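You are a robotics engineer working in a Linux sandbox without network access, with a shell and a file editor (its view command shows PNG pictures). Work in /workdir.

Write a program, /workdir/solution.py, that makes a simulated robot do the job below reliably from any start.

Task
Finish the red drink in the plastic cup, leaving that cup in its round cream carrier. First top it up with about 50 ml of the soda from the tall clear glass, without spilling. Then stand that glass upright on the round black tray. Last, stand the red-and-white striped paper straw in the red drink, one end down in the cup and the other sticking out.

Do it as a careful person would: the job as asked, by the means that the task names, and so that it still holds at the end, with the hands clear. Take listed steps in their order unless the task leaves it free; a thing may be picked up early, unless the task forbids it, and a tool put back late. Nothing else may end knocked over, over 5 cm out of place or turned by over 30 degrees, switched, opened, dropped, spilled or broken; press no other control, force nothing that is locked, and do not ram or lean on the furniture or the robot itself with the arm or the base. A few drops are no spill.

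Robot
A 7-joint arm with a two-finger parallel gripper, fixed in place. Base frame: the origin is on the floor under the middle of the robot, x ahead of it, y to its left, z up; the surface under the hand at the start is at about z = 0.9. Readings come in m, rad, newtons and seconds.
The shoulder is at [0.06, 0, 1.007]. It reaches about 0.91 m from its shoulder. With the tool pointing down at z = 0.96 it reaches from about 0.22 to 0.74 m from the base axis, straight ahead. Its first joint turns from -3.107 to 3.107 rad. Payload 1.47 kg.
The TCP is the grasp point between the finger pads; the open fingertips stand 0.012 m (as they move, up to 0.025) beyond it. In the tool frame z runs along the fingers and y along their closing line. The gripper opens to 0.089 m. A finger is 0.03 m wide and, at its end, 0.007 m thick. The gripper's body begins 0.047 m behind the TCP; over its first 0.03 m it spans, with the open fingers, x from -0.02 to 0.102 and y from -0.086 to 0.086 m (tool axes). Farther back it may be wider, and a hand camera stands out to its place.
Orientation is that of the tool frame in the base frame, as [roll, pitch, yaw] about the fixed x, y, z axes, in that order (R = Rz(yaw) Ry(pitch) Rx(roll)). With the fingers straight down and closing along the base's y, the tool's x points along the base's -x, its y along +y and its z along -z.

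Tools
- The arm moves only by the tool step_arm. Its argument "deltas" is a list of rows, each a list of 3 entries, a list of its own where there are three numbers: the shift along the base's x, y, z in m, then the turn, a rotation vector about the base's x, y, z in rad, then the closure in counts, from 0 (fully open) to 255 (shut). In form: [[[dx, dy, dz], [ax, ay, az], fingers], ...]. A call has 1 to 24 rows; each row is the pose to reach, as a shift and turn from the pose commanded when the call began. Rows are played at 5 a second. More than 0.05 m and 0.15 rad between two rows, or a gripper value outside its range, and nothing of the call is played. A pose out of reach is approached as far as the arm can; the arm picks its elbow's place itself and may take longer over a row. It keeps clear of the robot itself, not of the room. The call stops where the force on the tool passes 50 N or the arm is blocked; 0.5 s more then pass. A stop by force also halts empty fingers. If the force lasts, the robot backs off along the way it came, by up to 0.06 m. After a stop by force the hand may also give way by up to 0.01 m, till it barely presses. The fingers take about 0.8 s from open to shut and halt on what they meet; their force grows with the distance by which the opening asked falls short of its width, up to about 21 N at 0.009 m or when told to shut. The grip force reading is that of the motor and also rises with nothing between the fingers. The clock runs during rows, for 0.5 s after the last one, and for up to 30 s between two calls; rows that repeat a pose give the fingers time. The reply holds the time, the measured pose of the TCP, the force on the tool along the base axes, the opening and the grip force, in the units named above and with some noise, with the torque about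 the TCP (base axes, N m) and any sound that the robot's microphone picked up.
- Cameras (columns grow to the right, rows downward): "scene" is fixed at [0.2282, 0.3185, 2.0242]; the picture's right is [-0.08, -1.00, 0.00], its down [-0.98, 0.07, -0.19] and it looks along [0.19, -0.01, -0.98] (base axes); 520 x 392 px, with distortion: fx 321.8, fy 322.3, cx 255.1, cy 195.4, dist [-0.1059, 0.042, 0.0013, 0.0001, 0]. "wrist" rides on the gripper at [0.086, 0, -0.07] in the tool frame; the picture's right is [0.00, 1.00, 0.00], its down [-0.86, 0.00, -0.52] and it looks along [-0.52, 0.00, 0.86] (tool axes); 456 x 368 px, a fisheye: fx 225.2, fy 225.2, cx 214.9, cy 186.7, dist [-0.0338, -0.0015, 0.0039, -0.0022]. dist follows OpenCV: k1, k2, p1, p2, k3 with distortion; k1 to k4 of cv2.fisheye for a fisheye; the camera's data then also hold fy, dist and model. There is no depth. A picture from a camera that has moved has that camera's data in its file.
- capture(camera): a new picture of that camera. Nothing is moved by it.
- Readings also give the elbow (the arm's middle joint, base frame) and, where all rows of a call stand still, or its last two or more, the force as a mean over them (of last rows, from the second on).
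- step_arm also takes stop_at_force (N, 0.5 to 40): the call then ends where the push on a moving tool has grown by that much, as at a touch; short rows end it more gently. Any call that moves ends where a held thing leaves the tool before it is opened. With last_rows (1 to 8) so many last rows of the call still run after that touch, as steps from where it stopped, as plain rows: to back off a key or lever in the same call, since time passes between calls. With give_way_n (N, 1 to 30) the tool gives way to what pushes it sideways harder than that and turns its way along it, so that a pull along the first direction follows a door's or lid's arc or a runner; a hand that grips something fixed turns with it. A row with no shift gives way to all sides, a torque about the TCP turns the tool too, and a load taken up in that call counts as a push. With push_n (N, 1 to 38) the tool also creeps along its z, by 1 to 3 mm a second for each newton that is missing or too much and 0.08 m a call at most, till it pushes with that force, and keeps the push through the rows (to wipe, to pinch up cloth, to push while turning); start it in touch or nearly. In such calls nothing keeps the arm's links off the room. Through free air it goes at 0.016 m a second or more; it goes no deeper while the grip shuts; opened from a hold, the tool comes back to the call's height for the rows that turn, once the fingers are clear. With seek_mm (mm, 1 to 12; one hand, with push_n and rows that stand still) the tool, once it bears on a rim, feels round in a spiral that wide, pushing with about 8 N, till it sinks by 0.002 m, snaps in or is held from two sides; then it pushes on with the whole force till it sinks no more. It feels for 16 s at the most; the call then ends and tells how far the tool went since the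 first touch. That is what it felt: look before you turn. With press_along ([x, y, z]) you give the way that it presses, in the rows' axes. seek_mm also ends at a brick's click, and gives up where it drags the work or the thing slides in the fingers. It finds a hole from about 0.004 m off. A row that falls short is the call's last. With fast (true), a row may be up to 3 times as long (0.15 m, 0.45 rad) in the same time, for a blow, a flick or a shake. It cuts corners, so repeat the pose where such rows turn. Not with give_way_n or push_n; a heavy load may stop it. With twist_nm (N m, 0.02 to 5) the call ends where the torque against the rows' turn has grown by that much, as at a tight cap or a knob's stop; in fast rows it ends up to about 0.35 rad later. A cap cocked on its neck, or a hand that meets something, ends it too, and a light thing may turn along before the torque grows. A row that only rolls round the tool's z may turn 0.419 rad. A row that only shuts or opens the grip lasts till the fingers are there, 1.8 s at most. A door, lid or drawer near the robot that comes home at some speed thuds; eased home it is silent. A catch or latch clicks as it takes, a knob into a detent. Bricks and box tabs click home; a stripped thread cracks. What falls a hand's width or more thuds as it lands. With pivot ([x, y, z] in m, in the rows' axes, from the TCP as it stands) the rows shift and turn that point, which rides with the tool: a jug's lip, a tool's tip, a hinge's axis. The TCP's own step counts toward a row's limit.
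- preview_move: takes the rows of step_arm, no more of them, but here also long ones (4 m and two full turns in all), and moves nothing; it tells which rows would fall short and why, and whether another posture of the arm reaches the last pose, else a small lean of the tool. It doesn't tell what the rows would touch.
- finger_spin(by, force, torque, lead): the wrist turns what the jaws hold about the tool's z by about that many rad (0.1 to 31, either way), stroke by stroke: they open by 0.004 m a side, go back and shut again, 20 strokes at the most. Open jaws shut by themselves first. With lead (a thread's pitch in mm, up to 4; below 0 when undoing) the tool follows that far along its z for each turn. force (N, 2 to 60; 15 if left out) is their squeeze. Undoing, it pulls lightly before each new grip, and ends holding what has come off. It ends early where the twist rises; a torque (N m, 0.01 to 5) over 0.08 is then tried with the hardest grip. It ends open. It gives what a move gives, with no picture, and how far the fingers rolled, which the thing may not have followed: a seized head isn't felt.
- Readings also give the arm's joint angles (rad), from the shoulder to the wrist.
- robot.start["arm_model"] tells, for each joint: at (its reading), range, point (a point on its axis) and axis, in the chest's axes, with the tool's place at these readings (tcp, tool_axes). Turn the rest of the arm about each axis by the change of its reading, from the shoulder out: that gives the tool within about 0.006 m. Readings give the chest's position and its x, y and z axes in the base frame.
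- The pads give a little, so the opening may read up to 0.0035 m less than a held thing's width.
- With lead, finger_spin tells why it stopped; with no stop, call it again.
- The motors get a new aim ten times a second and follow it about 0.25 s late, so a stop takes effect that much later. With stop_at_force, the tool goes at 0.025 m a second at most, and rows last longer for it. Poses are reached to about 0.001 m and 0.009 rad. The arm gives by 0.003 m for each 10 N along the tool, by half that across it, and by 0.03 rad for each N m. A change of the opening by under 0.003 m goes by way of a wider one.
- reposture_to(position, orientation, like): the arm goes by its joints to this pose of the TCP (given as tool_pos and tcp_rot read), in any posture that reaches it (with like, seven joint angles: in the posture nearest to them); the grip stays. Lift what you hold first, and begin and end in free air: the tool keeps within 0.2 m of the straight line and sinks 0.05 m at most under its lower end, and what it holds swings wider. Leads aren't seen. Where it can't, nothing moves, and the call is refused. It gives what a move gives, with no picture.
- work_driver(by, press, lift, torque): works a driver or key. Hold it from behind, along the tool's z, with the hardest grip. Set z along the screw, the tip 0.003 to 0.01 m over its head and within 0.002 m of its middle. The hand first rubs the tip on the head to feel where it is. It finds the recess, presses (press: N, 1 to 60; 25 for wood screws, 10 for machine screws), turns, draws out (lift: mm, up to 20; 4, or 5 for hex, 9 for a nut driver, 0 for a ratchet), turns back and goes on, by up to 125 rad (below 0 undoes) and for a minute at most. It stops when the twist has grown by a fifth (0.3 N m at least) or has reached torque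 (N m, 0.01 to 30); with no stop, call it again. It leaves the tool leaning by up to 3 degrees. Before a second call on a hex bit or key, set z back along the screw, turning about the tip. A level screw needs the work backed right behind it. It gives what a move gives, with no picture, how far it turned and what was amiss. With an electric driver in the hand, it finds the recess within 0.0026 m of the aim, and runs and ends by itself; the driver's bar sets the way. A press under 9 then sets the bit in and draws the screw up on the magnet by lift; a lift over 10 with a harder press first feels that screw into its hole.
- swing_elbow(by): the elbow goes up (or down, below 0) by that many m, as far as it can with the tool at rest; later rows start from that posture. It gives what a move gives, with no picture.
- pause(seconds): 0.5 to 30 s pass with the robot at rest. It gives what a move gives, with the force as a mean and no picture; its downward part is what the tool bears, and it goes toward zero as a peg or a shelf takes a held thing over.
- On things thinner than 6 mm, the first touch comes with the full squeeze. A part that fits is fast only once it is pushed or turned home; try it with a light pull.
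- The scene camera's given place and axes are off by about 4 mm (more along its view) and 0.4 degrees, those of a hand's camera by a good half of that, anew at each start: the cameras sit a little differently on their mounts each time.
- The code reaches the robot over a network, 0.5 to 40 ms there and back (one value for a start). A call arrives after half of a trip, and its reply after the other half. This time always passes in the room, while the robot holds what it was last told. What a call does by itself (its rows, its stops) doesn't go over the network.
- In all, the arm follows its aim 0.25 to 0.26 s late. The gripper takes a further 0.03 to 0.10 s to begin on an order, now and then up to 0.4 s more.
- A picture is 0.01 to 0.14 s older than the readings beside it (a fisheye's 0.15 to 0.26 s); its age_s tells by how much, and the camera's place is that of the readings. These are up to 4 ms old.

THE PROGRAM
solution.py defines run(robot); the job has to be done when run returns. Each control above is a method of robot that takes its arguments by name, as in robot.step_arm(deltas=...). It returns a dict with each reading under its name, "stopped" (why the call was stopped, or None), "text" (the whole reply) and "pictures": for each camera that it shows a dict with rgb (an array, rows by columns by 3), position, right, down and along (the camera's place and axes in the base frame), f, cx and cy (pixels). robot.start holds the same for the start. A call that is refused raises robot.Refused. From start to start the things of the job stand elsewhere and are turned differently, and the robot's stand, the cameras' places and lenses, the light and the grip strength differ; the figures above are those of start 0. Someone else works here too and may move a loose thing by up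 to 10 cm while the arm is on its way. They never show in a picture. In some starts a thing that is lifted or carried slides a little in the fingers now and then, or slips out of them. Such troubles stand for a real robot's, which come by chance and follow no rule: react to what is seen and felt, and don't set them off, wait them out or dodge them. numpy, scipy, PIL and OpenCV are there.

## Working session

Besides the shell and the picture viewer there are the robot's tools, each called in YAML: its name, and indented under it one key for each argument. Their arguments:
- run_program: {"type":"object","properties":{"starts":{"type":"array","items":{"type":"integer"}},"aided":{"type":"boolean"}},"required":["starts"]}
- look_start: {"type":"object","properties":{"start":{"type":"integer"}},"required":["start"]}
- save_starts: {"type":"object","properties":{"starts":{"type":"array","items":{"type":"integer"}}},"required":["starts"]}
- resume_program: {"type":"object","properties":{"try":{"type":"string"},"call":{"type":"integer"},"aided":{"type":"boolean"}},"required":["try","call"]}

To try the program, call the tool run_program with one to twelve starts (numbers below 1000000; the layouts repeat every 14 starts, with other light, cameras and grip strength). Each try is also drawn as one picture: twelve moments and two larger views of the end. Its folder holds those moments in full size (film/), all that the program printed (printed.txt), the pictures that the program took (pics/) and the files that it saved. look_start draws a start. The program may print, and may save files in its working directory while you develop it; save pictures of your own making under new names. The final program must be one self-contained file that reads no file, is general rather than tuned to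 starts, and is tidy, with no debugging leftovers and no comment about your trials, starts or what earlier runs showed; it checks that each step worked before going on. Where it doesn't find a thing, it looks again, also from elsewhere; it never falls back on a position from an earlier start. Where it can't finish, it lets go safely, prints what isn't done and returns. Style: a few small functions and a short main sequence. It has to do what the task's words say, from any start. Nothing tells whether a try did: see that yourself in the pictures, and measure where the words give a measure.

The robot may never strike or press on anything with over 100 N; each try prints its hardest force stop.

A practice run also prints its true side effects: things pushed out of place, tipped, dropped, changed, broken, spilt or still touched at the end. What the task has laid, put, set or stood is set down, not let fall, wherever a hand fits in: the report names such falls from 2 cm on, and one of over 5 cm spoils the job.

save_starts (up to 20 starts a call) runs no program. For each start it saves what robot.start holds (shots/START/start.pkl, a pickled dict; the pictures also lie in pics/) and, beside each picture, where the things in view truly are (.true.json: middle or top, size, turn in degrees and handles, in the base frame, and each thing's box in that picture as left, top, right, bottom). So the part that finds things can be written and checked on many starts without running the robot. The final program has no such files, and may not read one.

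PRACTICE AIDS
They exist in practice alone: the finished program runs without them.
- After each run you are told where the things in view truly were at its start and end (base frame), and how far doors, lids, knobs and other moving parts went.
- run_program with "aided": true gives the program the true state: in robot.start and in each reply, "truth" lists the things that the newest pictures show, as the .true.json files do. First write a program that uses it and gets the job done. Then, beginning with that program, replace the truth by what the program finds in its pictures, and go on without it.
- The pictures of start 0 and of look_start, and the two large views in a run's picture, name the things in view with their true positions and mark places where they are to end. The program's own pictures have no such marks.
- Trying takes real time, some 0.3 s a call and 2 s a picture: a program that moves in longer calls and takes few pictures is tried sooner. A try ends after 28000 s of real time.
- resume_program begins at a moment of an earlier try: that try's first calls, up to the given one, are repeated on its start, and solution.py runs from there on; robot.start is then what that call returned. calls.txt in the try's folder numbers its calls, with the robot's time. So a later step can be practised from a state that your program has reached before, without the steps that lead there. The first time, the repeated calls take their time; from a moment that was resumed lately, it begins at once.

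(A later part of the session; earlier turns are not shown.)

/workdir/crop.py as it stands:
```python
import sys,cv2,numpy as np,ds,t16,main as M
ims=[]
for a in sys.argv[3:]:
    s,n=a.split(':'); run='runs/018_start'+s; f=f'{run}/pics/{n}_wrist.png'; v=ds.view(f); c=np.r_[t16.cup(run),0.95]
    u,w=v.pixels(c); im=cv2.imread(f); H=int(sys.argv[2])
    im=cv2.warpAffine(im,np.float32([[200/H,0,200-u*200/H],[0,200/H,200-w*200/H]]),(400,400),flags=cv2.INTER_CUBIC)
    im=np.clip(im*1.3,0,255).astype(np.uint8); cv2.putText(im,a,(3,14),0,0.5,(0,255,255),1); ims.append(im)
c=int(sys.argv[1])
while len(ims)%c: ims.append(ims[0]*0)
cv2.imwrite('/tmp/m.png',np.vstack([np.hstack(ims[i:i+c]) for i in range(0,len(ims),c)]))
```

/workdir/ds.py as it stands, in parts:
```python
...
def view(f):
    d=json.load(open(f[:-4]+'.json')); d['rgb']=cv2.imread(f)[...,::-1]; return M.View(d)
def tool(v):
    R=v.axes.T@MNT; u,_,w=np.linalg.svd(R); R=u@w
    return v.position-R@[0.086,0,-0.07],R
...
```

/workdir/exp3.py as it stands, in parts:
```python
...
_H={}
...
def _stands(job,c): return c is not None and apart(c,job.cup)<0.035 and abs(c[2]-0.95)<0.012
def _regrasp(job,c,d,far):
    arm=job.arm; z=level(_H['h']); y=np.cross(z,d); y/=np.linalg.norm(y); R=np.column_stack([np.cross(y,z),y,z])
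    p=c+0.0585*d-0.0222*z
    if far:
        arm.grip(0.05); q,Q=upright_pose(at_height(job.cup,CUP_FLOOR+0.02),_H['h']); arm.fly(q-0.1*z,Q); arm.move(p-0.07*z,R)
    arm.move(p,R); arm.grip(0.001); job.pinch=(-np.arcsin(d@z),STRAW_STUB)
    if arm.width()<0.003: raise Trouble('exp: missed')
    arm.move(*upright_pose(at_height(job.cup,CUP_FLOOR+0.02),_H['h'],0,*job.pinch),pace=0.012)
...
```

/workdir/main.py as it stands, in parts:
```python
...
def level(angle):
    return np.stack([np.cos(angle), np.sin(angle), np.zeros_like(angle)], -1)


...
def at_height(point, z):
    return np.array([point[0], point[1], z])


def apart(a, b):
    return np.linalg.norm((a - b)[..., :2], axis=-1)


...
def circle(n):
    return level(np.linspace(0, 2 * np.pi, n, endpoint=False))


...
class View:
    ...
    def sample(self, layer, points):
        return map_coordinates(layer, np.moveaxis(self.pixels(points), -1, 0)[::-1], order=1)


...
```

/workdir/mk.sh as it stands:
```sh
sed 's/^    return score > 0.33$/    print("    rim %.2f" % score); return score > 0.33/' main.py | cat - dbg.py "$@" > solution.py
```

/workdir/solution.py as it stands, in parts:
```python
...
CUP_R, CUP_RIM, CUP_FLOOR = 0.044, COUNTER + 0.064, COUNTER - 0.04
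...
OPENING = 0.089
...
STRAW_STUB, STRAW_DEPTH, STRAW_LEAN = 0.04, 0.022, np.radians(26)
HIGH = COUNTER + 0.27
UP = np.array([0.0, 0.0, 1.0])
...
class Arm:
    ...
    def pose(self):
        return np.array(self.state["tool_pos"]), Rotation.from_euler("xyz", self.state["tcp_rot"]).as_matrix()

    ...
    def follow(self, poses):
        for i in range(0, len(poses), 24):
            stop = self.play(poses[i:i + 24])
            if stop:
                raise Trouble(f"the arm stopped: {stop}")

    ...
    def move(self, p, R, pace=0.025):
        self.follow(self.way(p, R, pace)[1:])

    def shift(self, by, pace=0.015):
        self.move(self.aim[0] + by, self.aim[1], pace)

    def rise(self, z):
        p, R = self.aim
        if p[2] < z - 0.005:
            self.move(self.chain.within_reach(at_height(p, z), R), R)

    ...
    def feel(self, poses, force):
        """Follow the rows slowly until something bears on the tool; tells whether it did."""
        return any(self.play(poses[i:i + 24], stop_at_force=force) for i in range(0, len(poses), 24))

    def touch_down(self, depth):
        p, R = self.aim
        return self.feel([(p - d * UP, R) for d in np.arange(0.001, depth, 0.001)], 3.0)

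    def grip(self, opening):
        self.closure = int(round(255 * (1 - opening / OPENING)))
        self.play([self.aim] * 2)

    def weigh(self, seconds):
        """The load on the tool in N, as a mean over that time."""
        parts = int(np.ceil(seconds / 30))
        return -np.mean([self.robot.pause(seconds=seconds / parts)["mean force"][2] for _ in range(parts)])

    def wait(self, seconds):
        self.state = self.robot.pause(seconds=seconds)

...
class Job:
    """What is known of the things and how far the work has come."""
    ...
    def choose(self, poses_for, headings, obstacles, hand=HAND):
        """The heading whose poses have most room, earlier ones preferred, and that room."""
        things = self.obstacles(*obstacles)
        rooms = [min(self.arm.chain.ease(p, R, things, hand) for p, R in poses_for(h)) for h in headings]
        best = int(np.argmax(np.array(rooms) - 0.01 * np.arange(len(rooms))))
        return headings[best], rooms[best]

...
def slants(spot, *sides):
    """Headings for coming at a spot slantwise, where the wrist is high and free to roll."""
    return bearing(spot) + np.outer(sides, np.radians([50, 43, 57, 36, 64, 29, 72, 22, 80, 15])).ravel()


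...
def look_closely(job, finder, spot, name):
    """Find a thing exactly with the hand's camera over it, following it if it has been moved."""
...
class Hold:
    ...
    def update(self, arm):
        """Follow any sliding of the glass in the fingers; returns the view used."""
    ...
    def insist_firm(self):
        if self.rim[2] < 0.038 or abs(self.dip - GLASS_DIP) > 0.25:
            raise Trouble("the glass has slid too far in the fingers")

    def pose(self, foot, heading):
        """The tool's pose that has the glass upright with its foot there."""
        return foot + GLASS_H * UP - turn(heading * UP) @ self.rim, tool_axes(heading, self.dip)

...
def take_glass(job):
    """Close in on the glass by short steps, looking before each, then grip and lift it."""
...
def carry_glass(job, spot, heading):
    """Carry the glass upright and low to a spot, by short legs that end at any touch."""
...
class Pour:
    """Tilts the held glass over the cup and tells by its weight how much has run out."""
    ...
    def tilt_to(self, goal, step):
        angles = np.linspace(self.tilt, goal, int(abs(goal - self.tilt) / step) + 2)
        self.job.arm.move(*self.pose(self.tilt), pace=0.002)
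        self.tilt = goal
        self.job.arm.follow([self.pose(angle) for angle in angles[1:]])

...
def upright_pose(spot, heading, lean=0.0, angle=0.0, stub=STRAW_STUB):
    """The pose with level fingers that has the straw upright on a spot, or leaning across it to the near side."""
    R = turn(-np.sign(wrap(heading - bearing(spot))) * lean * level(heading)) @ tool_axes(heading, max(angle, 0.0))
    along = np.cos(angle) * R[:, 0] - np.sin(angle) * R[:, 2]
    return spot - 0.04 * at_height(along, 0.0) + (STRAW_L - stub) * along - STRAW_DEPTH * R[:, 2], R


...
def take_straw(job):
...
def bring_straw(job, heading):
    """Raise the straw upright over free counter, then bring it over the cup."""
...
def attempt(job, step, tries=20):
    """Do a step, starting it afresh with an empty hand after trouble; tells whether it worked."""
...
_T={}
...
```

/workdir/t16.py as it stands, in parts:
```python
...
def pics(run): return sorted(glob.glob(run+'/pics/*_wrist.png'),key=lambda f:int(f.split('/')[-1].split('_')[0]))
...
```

View /tmp/m1.png

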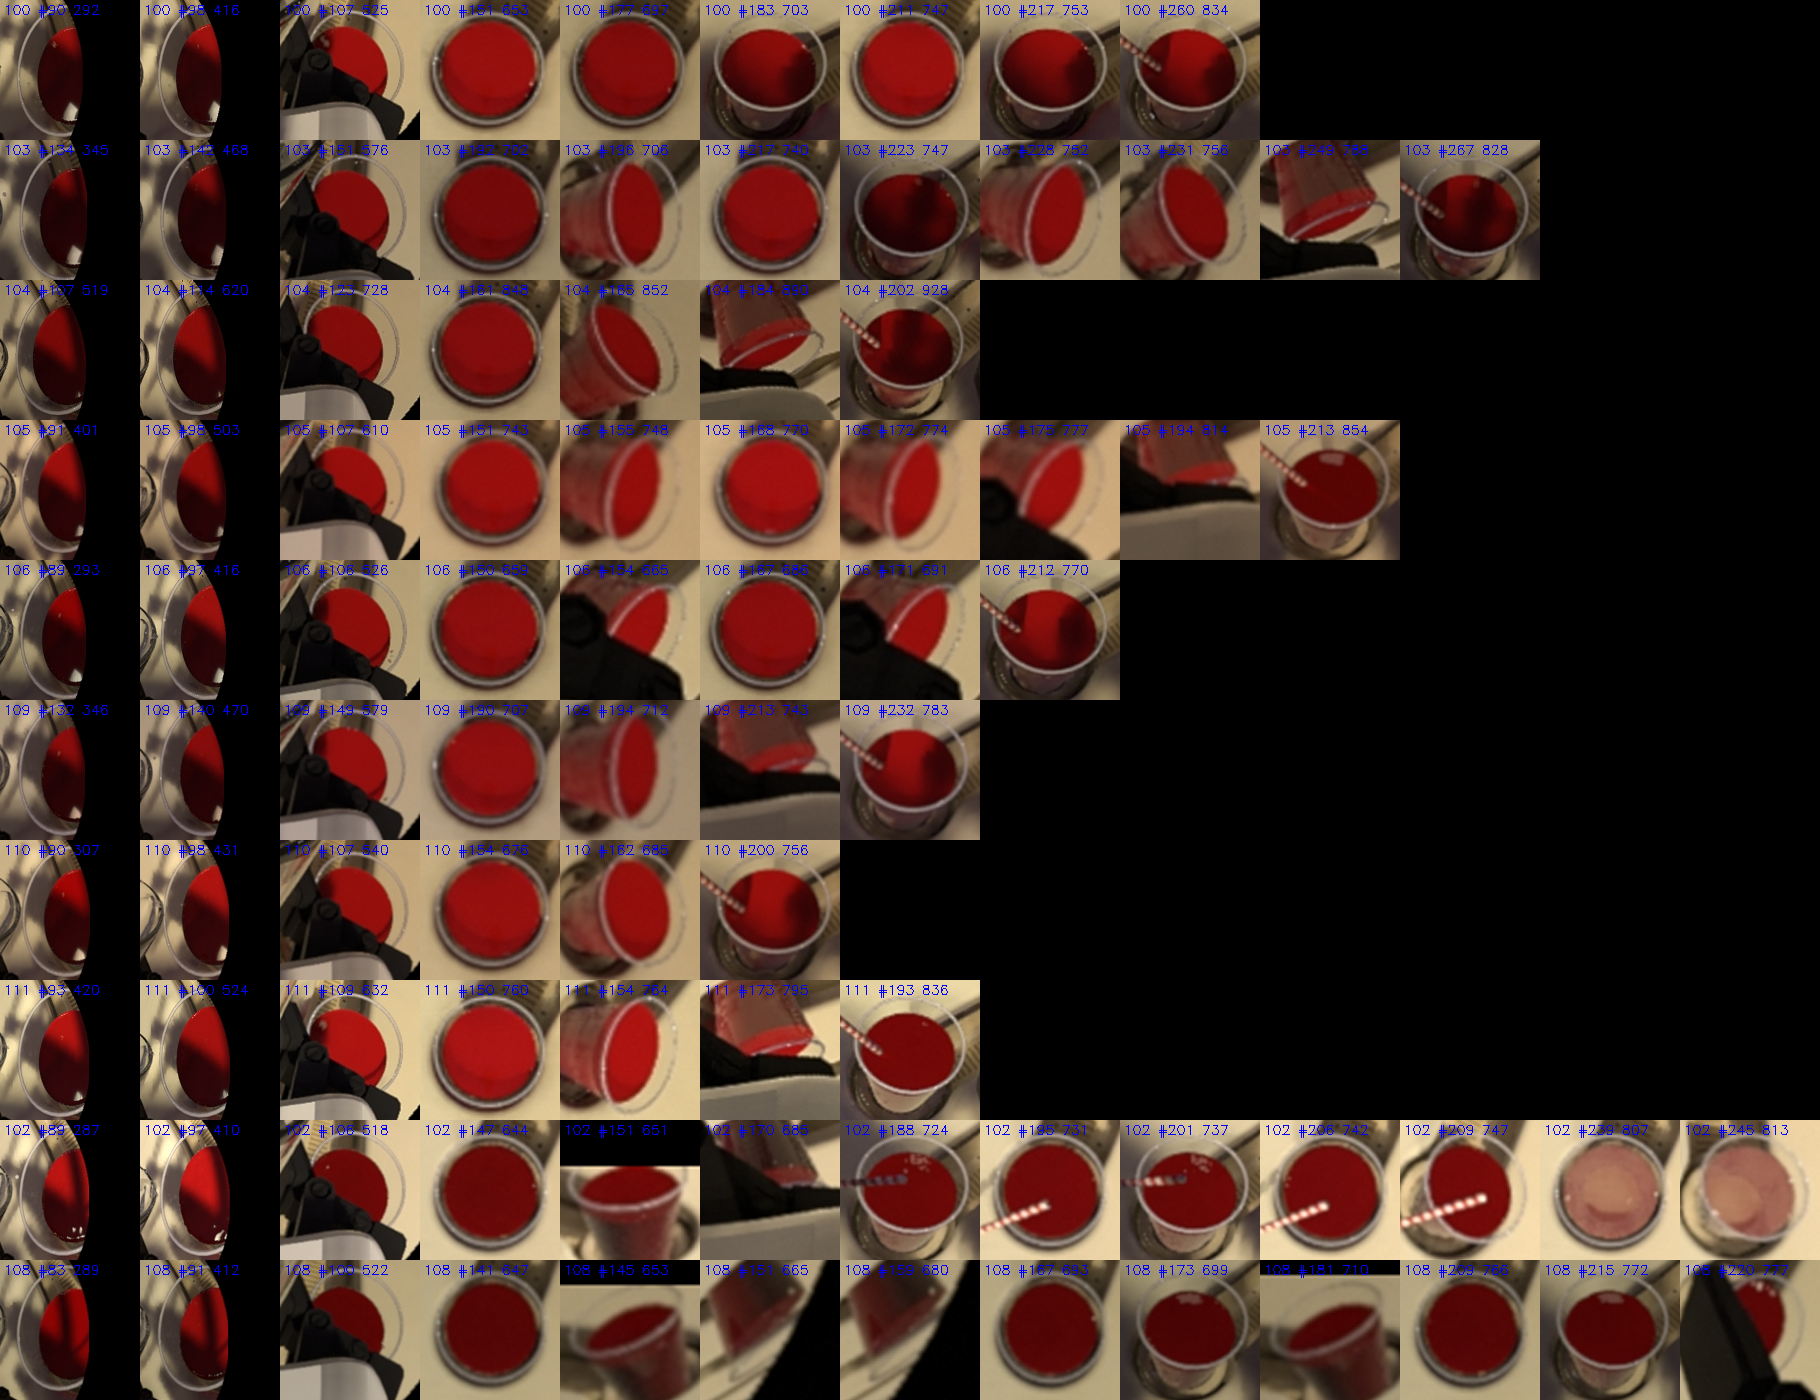

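View /tmp/m.png

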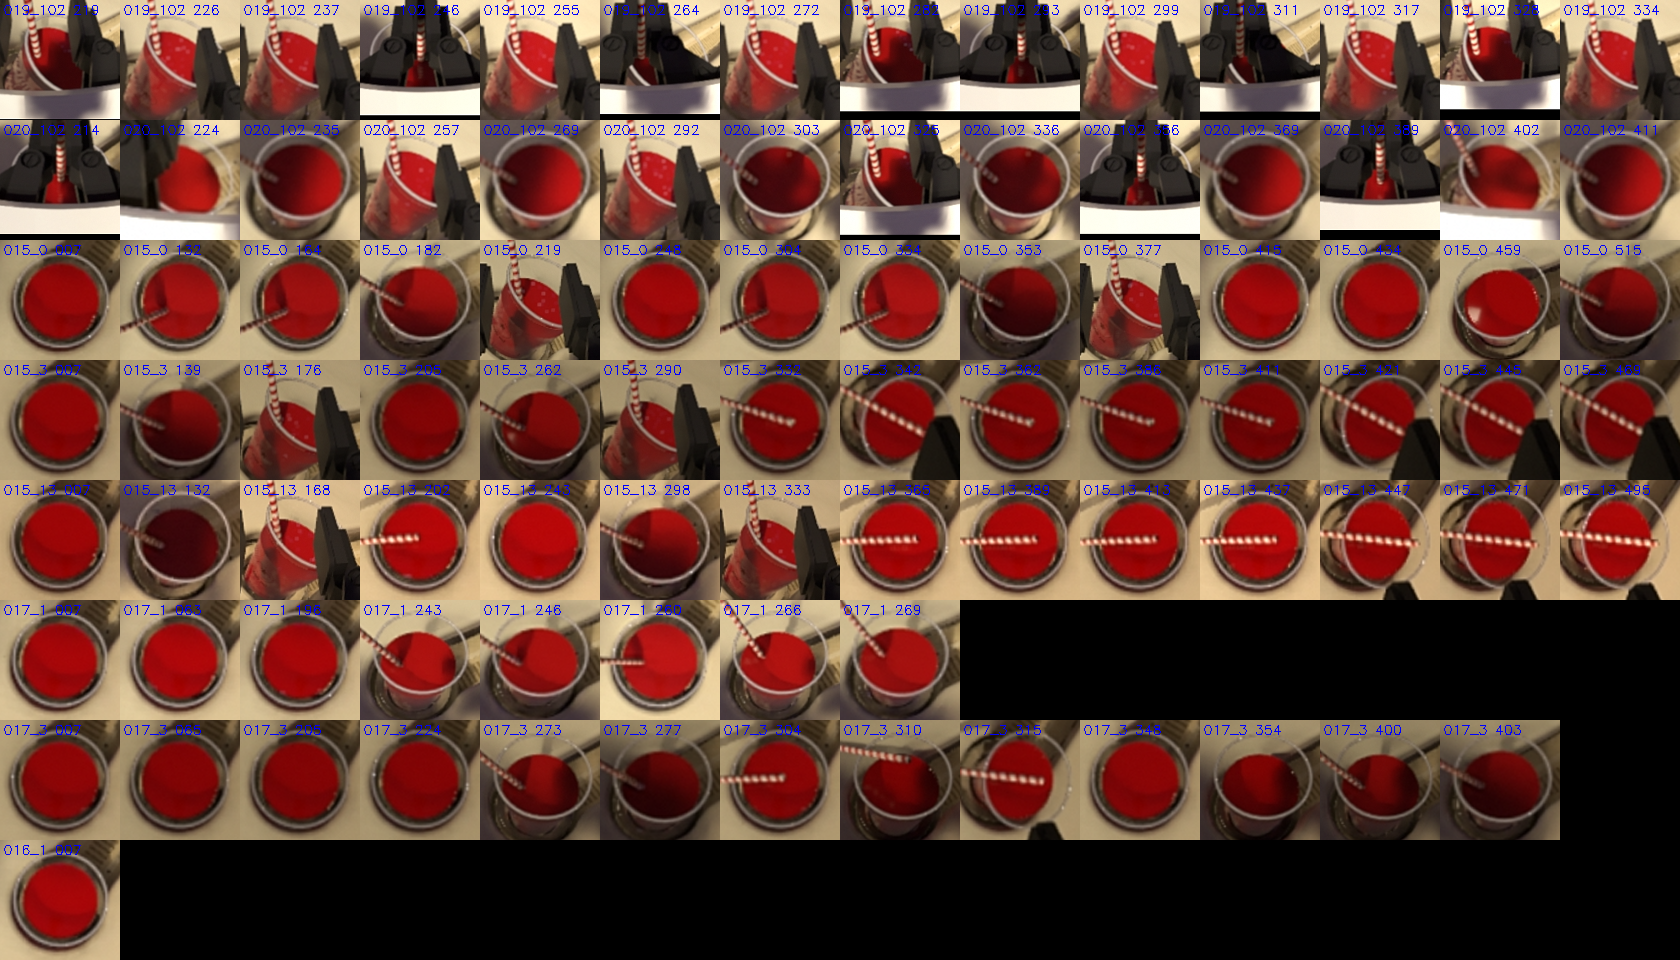

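```bash
cd /workdir && python3 t23.py 6 $(for r in $(ls runs | grep "^014\|^010\|^009\|^011\|^012\|^013"); do [ -f runs/$r/log.txt ] && echo $r; done); ls runs | tr '\n' ' '; for r in runs/014_*; do echo $r $(grep "weigh 120\|weigh 90\|weigh 60" $r/log.txt | awk '{print $3}') $(grep "tilt_on/update" $r/log.txt | tail -2 | grep -o "\]t[0-9]* straw" | tr -d '\n'); done
```

```text
002_start0 003_start0 004_start0 005_start0 006_start1 009_start0 010_start1 010_start2 010_start3 010_start4 010_start5 010_start6 011_start4 011_start6 012_start3 013_start3 014_start0 014_start1 014_start10 014_start11 014_start12 014_start13 014_start2 014_start3 014_start4 014_start7 014_start8 014_start9 015_start0 015_start10 015_start11 015_start13 015_start2 015_start3 015_start4 015_start7 015_start8 015_start9 016_start0 016_start1 016_start12 016_start2 016_start5 016_start6 017_start1 017_start11 017_start13 017_start3 017_start4 017_start5 017_start6 017_start8 018_start100 018_start101 018_start102 018_start103 018_start104 018_start105 018_start106 018_start107 018_start108 018_start109 018_start110 018_start111 019_start102 020_start102 runs/014_start0 4.013 3.757 3.467 3.465 ]t75 straw]t77 straw
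runs/014_start1 4.035 3.660 3.647 3.530 3.570 ]t77 straw]t78 straw
runs/014_start10 4.022 3.593 3.583 3.590 3.490 3.515 ]t78 straw]t78 straw
runs/014_start11 3.995 3.773 3.457 3.460 ]t74 straw]t77 straw
runs/014_start12 4.008 3.627 3.650 3.550 3.540 ]t77 straw]t77 straw
runs/014_start13 4.008 3.687 3.587 3.543 3.540 ]t77 straw]t79 straw
runs/014_start2
runs/014_start3 4.013 3.713 3.513 3.535 ]t74 straw]t77 straw
runs/014_start4 3.987 3.710 3.507 3.470 ]t75 straw]t77 straw
runs/014_start7 4.022 4.013 3.693 3.513 3.480 ]t75 straw]t77 straw
runs/014_start8 4.012 3.627 3.617 3.543 3.575 ]t78 straw]t78 straw
runs/014_start9 4.010 3.610 3.593 3.523 3.580 ]t77 straw]t78 straw
```

View /tmp/m.png

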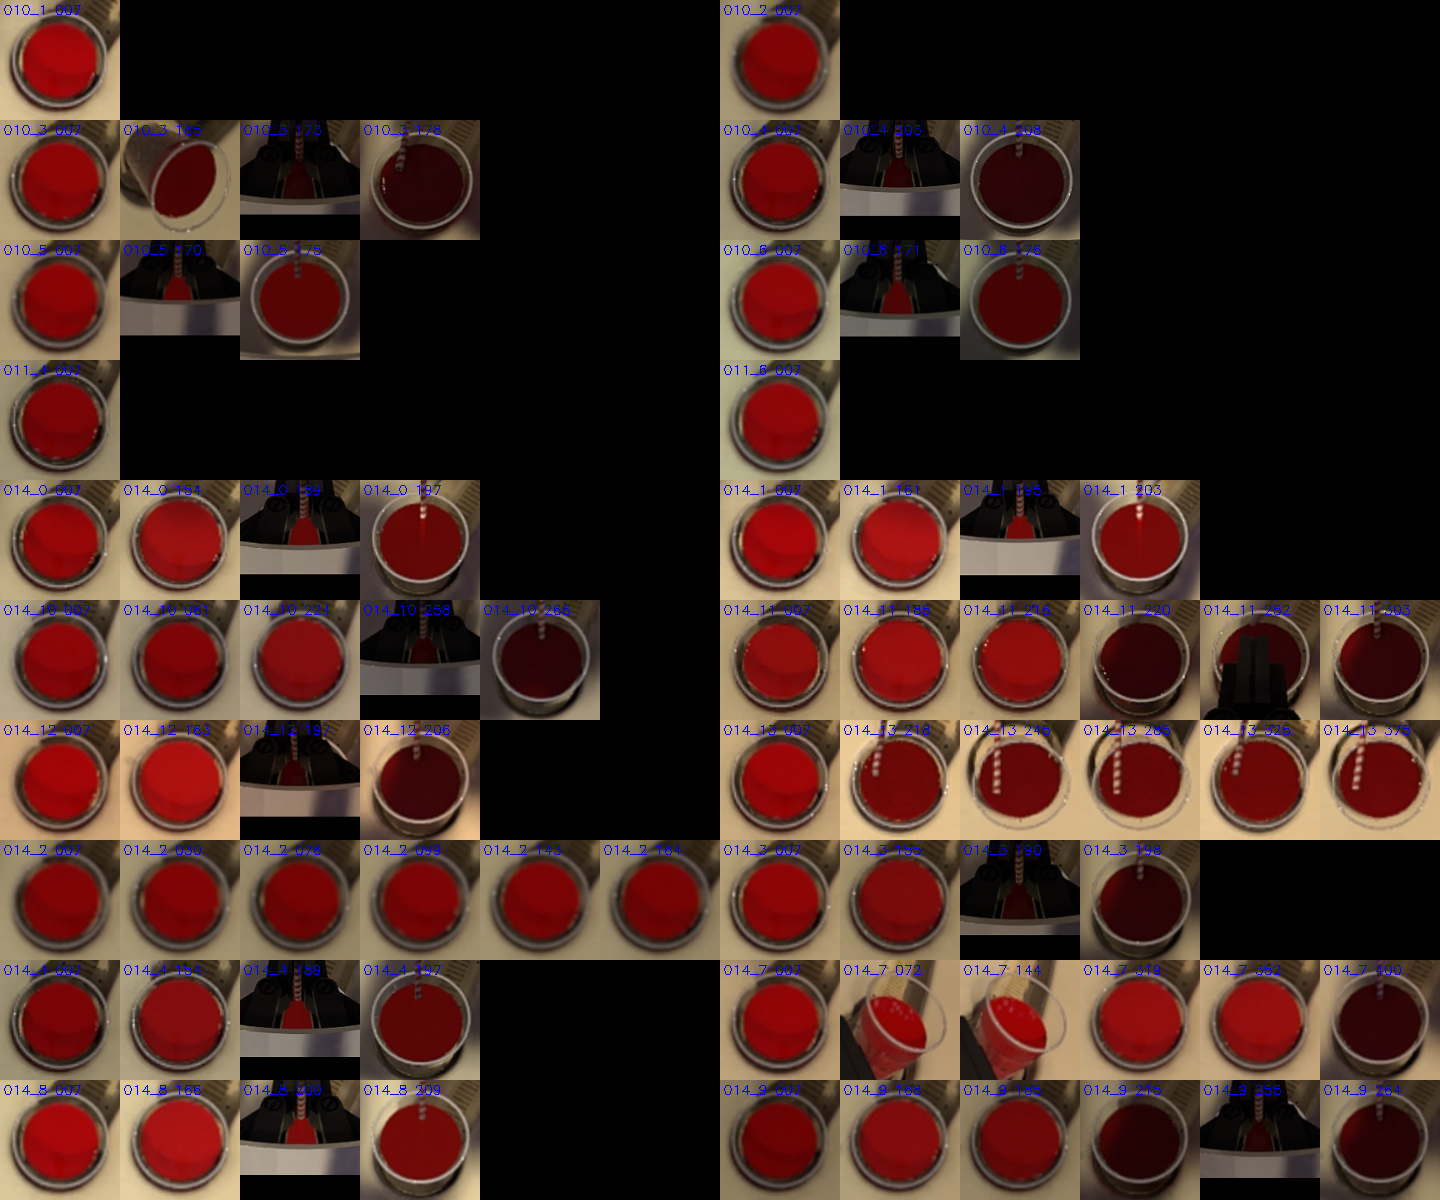

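```bash
cd /workdir && python3 crop.py 4 42 102:221 102:235 108:205 108:248 107:403 111:227 105:247 101:144 102:178 102:228 102:240 102:274; cp /tmp/m.png /tmp/m1.png
```

```text
(no output)
```

View /tmp/m1.png

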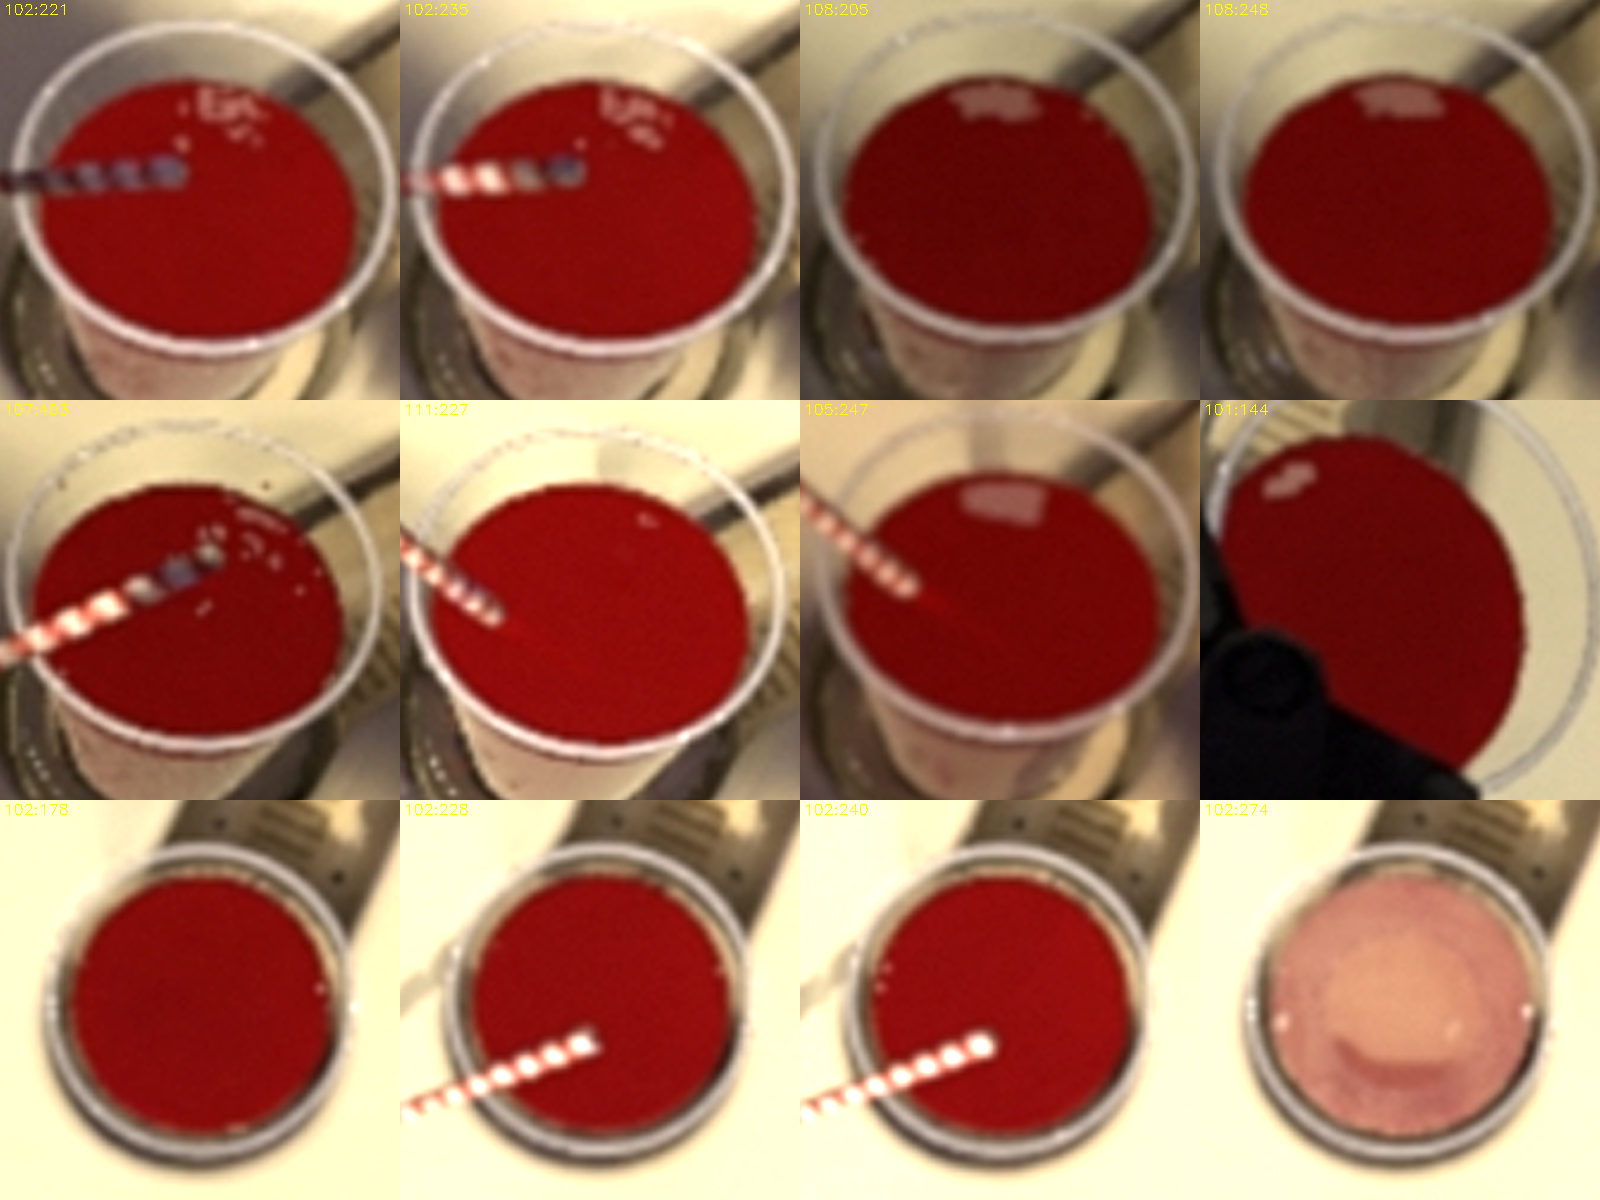

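```bash
cd /workdir
python3 - <<'E'
import glob,sys,ds,numpy as np,main as M,t16
for run in sorted(glob.glob('runs/018_*')):
    c=np.r_[t16.cup(run),0]; out=[]
    for f in t16.pics(run)[:70]:
        v=ds.view(f); p,R=ds.tool(v); h=R[:,0]+R[:,2]; h=np.arctan2(h[1],h[0])
        if abs(p[2]-1.17)<0.004 and M.apart(p+0.05*M.level(h),c)<0.03:
            d=M.at_height(c,0.94)+np.vstack([r*M.circle(16) for r in (0.008,0.016,0.022)]); o=M.at_height(c,0.9)+0.085*M.circle(32)
            a=[np.median(v.sample(v.image[...,k],d))-np.percentile(v.sample(v.image[...,k],o),70) for k in (0,1,2)]
            out.append(f"{f[-13:-10]}:%.2f,%.2f,%.2f"%tuple(a))
    print(run[-3:],*out)
E
```

```text
100 007:-0.23,-2.42,-2.08 182:-0.25,-1.97,-1.76 209:-0.25,-2.00,-1.79 245:-0.25,-1.96,-1.76
101 007:-0.25,-2.42,-2.07 187:-0.76,-2.45,-2.23 236:-0.73,-2.40,-2.17 247:-0.73,-2.41,-2.20 286:-0.73,-2.41,-2.22 350:-0.30,-0.56,-0.55
102 007:-0.23,-2.46,-2.13 178:-0.74,-2.44,-2.26 228:-0.71,-2.43,-2.22 240:-0.71,-2.43,-2.21 274:-0.28,-0.54,-0.56 316:-0.29,-0.55,-0.56 358:-0.28,-0.54,-0.55
103 007:-0.24,-2.41,-2.09 057:-0.24,-2.44,-2.12 228:-0.27,-2.02,-1.80 254:-0.27,-1.99,-1.78
104 007:-0.24,-2.41,-2.08 196:-0.27,-1.96,-1.74
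105 007:-0.24,-2.44,-2.10 182:-0.26,-1.99,-1.76 200:-0.26,-1.97,-1.75
106 007:-0.24,-2.46,-2.11 181:-0.26,-2.00,-1.76 199:-0.25,-2.01,-1.76
107 007:-0.24,-2.44,-2.10 132:-0.24,-1.95,-1.73
108 007:-0.24,-2.44,-2.13 171:-0.74,-2.44,-2.24 198:-0.75,-2.46,-2.24 242:-0.74,-2.44,-2.23 300:-0.31,-0.58,-0.58 342:-0.31,-0.58,-0.58 384:-0.31,-0.58,-0.58
109 007:-0.24,-1.97,-1.75 061:-0.24,-1.97,-1.74 228:-0.22,-1.92,-1.71
110 007:-0.24,-2.40,-2.01 185:-0.26,-1.95,-1.72
111 007:-0.24,-2.47,-2.11 182:-0.26,-1.96,-1.73
```

```bash
cd /workdir && cat > exp7.py <<'E'


# ======== experiment: quick pour, look of the drink, ways of letting go
def _st(job,tag):
    job.arm.robot.capture(camera='wrist'); t=_T.get('paper straw')
    if t is None: job.arm.robot.capture(camera='scene'); t=_T.get('paper straw')
    if t is None: print('    %s unseen'%tag); return None,None
    c=np.array(t['centre']); f=t['foot_top_z']; lean=np.arccos(np.clip((f[1]-f[0]-0.003)/0.197,0,1)); u=level(np.radians(t['yaw']))
    u=u if u@(c-job.cup)>0 else -u; k=_T.get('red cup',{})
    print('    ST #%d %s t%.1f mid'%(job.arm.robot.n,tag,job.arm.state['time']),((c-job.cup)*1000).round(0),'lean %.0f'%np.degrees(lean),'foot',f[0],'cup',k.get('centre'),k.get('yaw'),k.get('tilt'))
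    return c,np.sin(lean)*u+np.cos(lean)*UP
def _kind(job):
    out=[]
    def f(v,c):
        d=at_height(c,0.94)+np.vstack([r*circle(16) for r in (0.008,0.016,0.022)]); o=at_height(c,0.9)+0.085*circle(32)
        out[:]=[np.median(v.sample(v.image[...,k],d))-np.percentile(v.sample(v.image[...,k],o),70) for k in (0,1)]
        return c
    look_closely(job,f,job.cup,'cup'); k='pale' if out[1]>-1.1 else 'dark' if out[0]<-0.5 else 'A'
    print('KIND t%.0f %s %.2f %.2f'%(job.arm.state['time'],k,*out)); return k
def _cupsnap(job,tag):
    job.arm.robot.capture(camera='wrist'); k=_T.get('red cup',{}); g=_T.get('tall glass',{})
    print('    SNAP #%d %s t%.1f'%(job.arm.robot.n,tag,job.arm.state['time']),k.get('centre'),k.get('yaw'),k.get('tilt'),'glass',g.get('tilt'))
def _quick(job):
    arm=job.arm; take_glass(job); pour=Pour(job); carry_glass(job,pour.pose(0)[0],pour.heading); arm.move(*pour.pose(0),pace=0.01)
    job.hold.update(arm); job.hold.insist_firm(); pour.tilt_to(np.radians(55),0.05); job.hold.update(arm); job.hold.insist_firm()
    try:
        pour.tilt_to(np.radians(70),0.02); job.hold.update(arm); w0=arm.weigh(8)
        for a in STEPS:
            pour.tilt_to(np.radians(a),0.004); _cupsnap(job,'%.1f'%a); arm.wait(2); _cupsnap(job,'+2'); w=arm.weigh(10); arm.wait(0.5); _cupsnap(job,'+13 %.0f ml'%((w0-w)/0.00981))
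    finally: pour.tilt_to(0.0,0.05)
    _cupsnap(job,'up'); job.hold.update(arm)
def _release(job,h,v):
    arm=job.arm; end=at_height(job.cup,CUP_FLOOR+0.02); p,R=upright_pose(end,h,0.0,*job.pinch); arm.move(p,R,pace=0.012)
    if v.get('stir'):
        arm.follow([(p+0.014*min(1,i/3)*level(i*1.3),R) for i in range(22)]+[(p,R)]*2); _st(job,'stirred')
    arm.touch_down(0.035); end=end+arm.aim[0]-p+v.get('up',0.003)*UP
    arm.follow([upright_pose(end,h,lean,*job.pinch) for lean in np.linspace(0,np.radians(v.get('lean',26)),18)])
    if v.get('rock'):
        q,Q=arm.aim; d=at_height(Q[:,0],0); d/=np.linalg.norm(d)
        print('    rock',arm.feel([(q+s*d,Q) for s in np.arange(0.001,0.011,0.001)],1.5),arm.aim[0]-q); _st(job,'rocked'); arm.move(q,Q)
    if v.get('hold'): _st(job,'leant'); arm.wait(v['hold'])
    _st(job,'held'); arm.grip(0.04); job.pinch=None; job.straw=job.cup; _st(job,'open')
    for t in (0.5,1,2): arm.wait(t); _st(job,'wait')
    arm.shift(-0.06*arm.aim[1][:,2]); _st(job,'back'); arm.wait(3); c,d=_st(job,'wait')
    return c,d
def _run(robot):
    job=Job(robot); arm=job.arm; attempt(job,survey); job.cup=look_closely(job,find_cup,job.cup,'cup'); _kind(job)
    if not attempt(job,_quick,3) or not attempt(job,glass_to_tray,3): return
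    poses=lambda h:[upright_pose(at_height(job.cup,z),h,lean) for z,lean in ((CUP_RIM+0.02,0.0),(CUP_FLOOR,STRAW_LEAN))]
    h=_H['h']=job.choose(poses,slants(job.cup,1,-1),["tray","glass"])[0]
    k=_kind(job); A,B=list(VA),list(VB); c=None
    def fetch(job): take_straw(job); bring_straw(job,h)
    while arm.state['time']<TMAX and (A if k=='A' else B):
        if _stands(job,c):
            try: _regrasp(job,c,d,True)
            except Trouble as e: print(e); attempt(job,let_go,2); c=None; continue
            arm.move(*upright_pose(at_height(job.cup,CUP_RIM+0.02),h,0,*job.pinch),pace=0.015); arm.wait(3)
        elif not attempt(job,fetch,4): return
        v=(A if k=='A' else B).pop(0); c,d=_release(job,h,v); print('RELEASE',k,v,'stands' if _stands(job,c) else 'TOPPLED')
        arm.rise(HIGH); arm.grip(OPENING); k=_kind(job); c,d=_st(job,'later')
STEPS=[73.5,76,77,77.5,78]
VA=[{},{'stir':1},{'rock':1},{}]
VB=[{'hold':25},{},{'hold':25,'lean':28.5,'up':0.001},{'hold':8},{}]
TMAX=480
E
./mk.sh exp3.py exp7.py && python3 -c "import ast;ast.parse(open('solution.py').read())"
```

```text
(no output)
```

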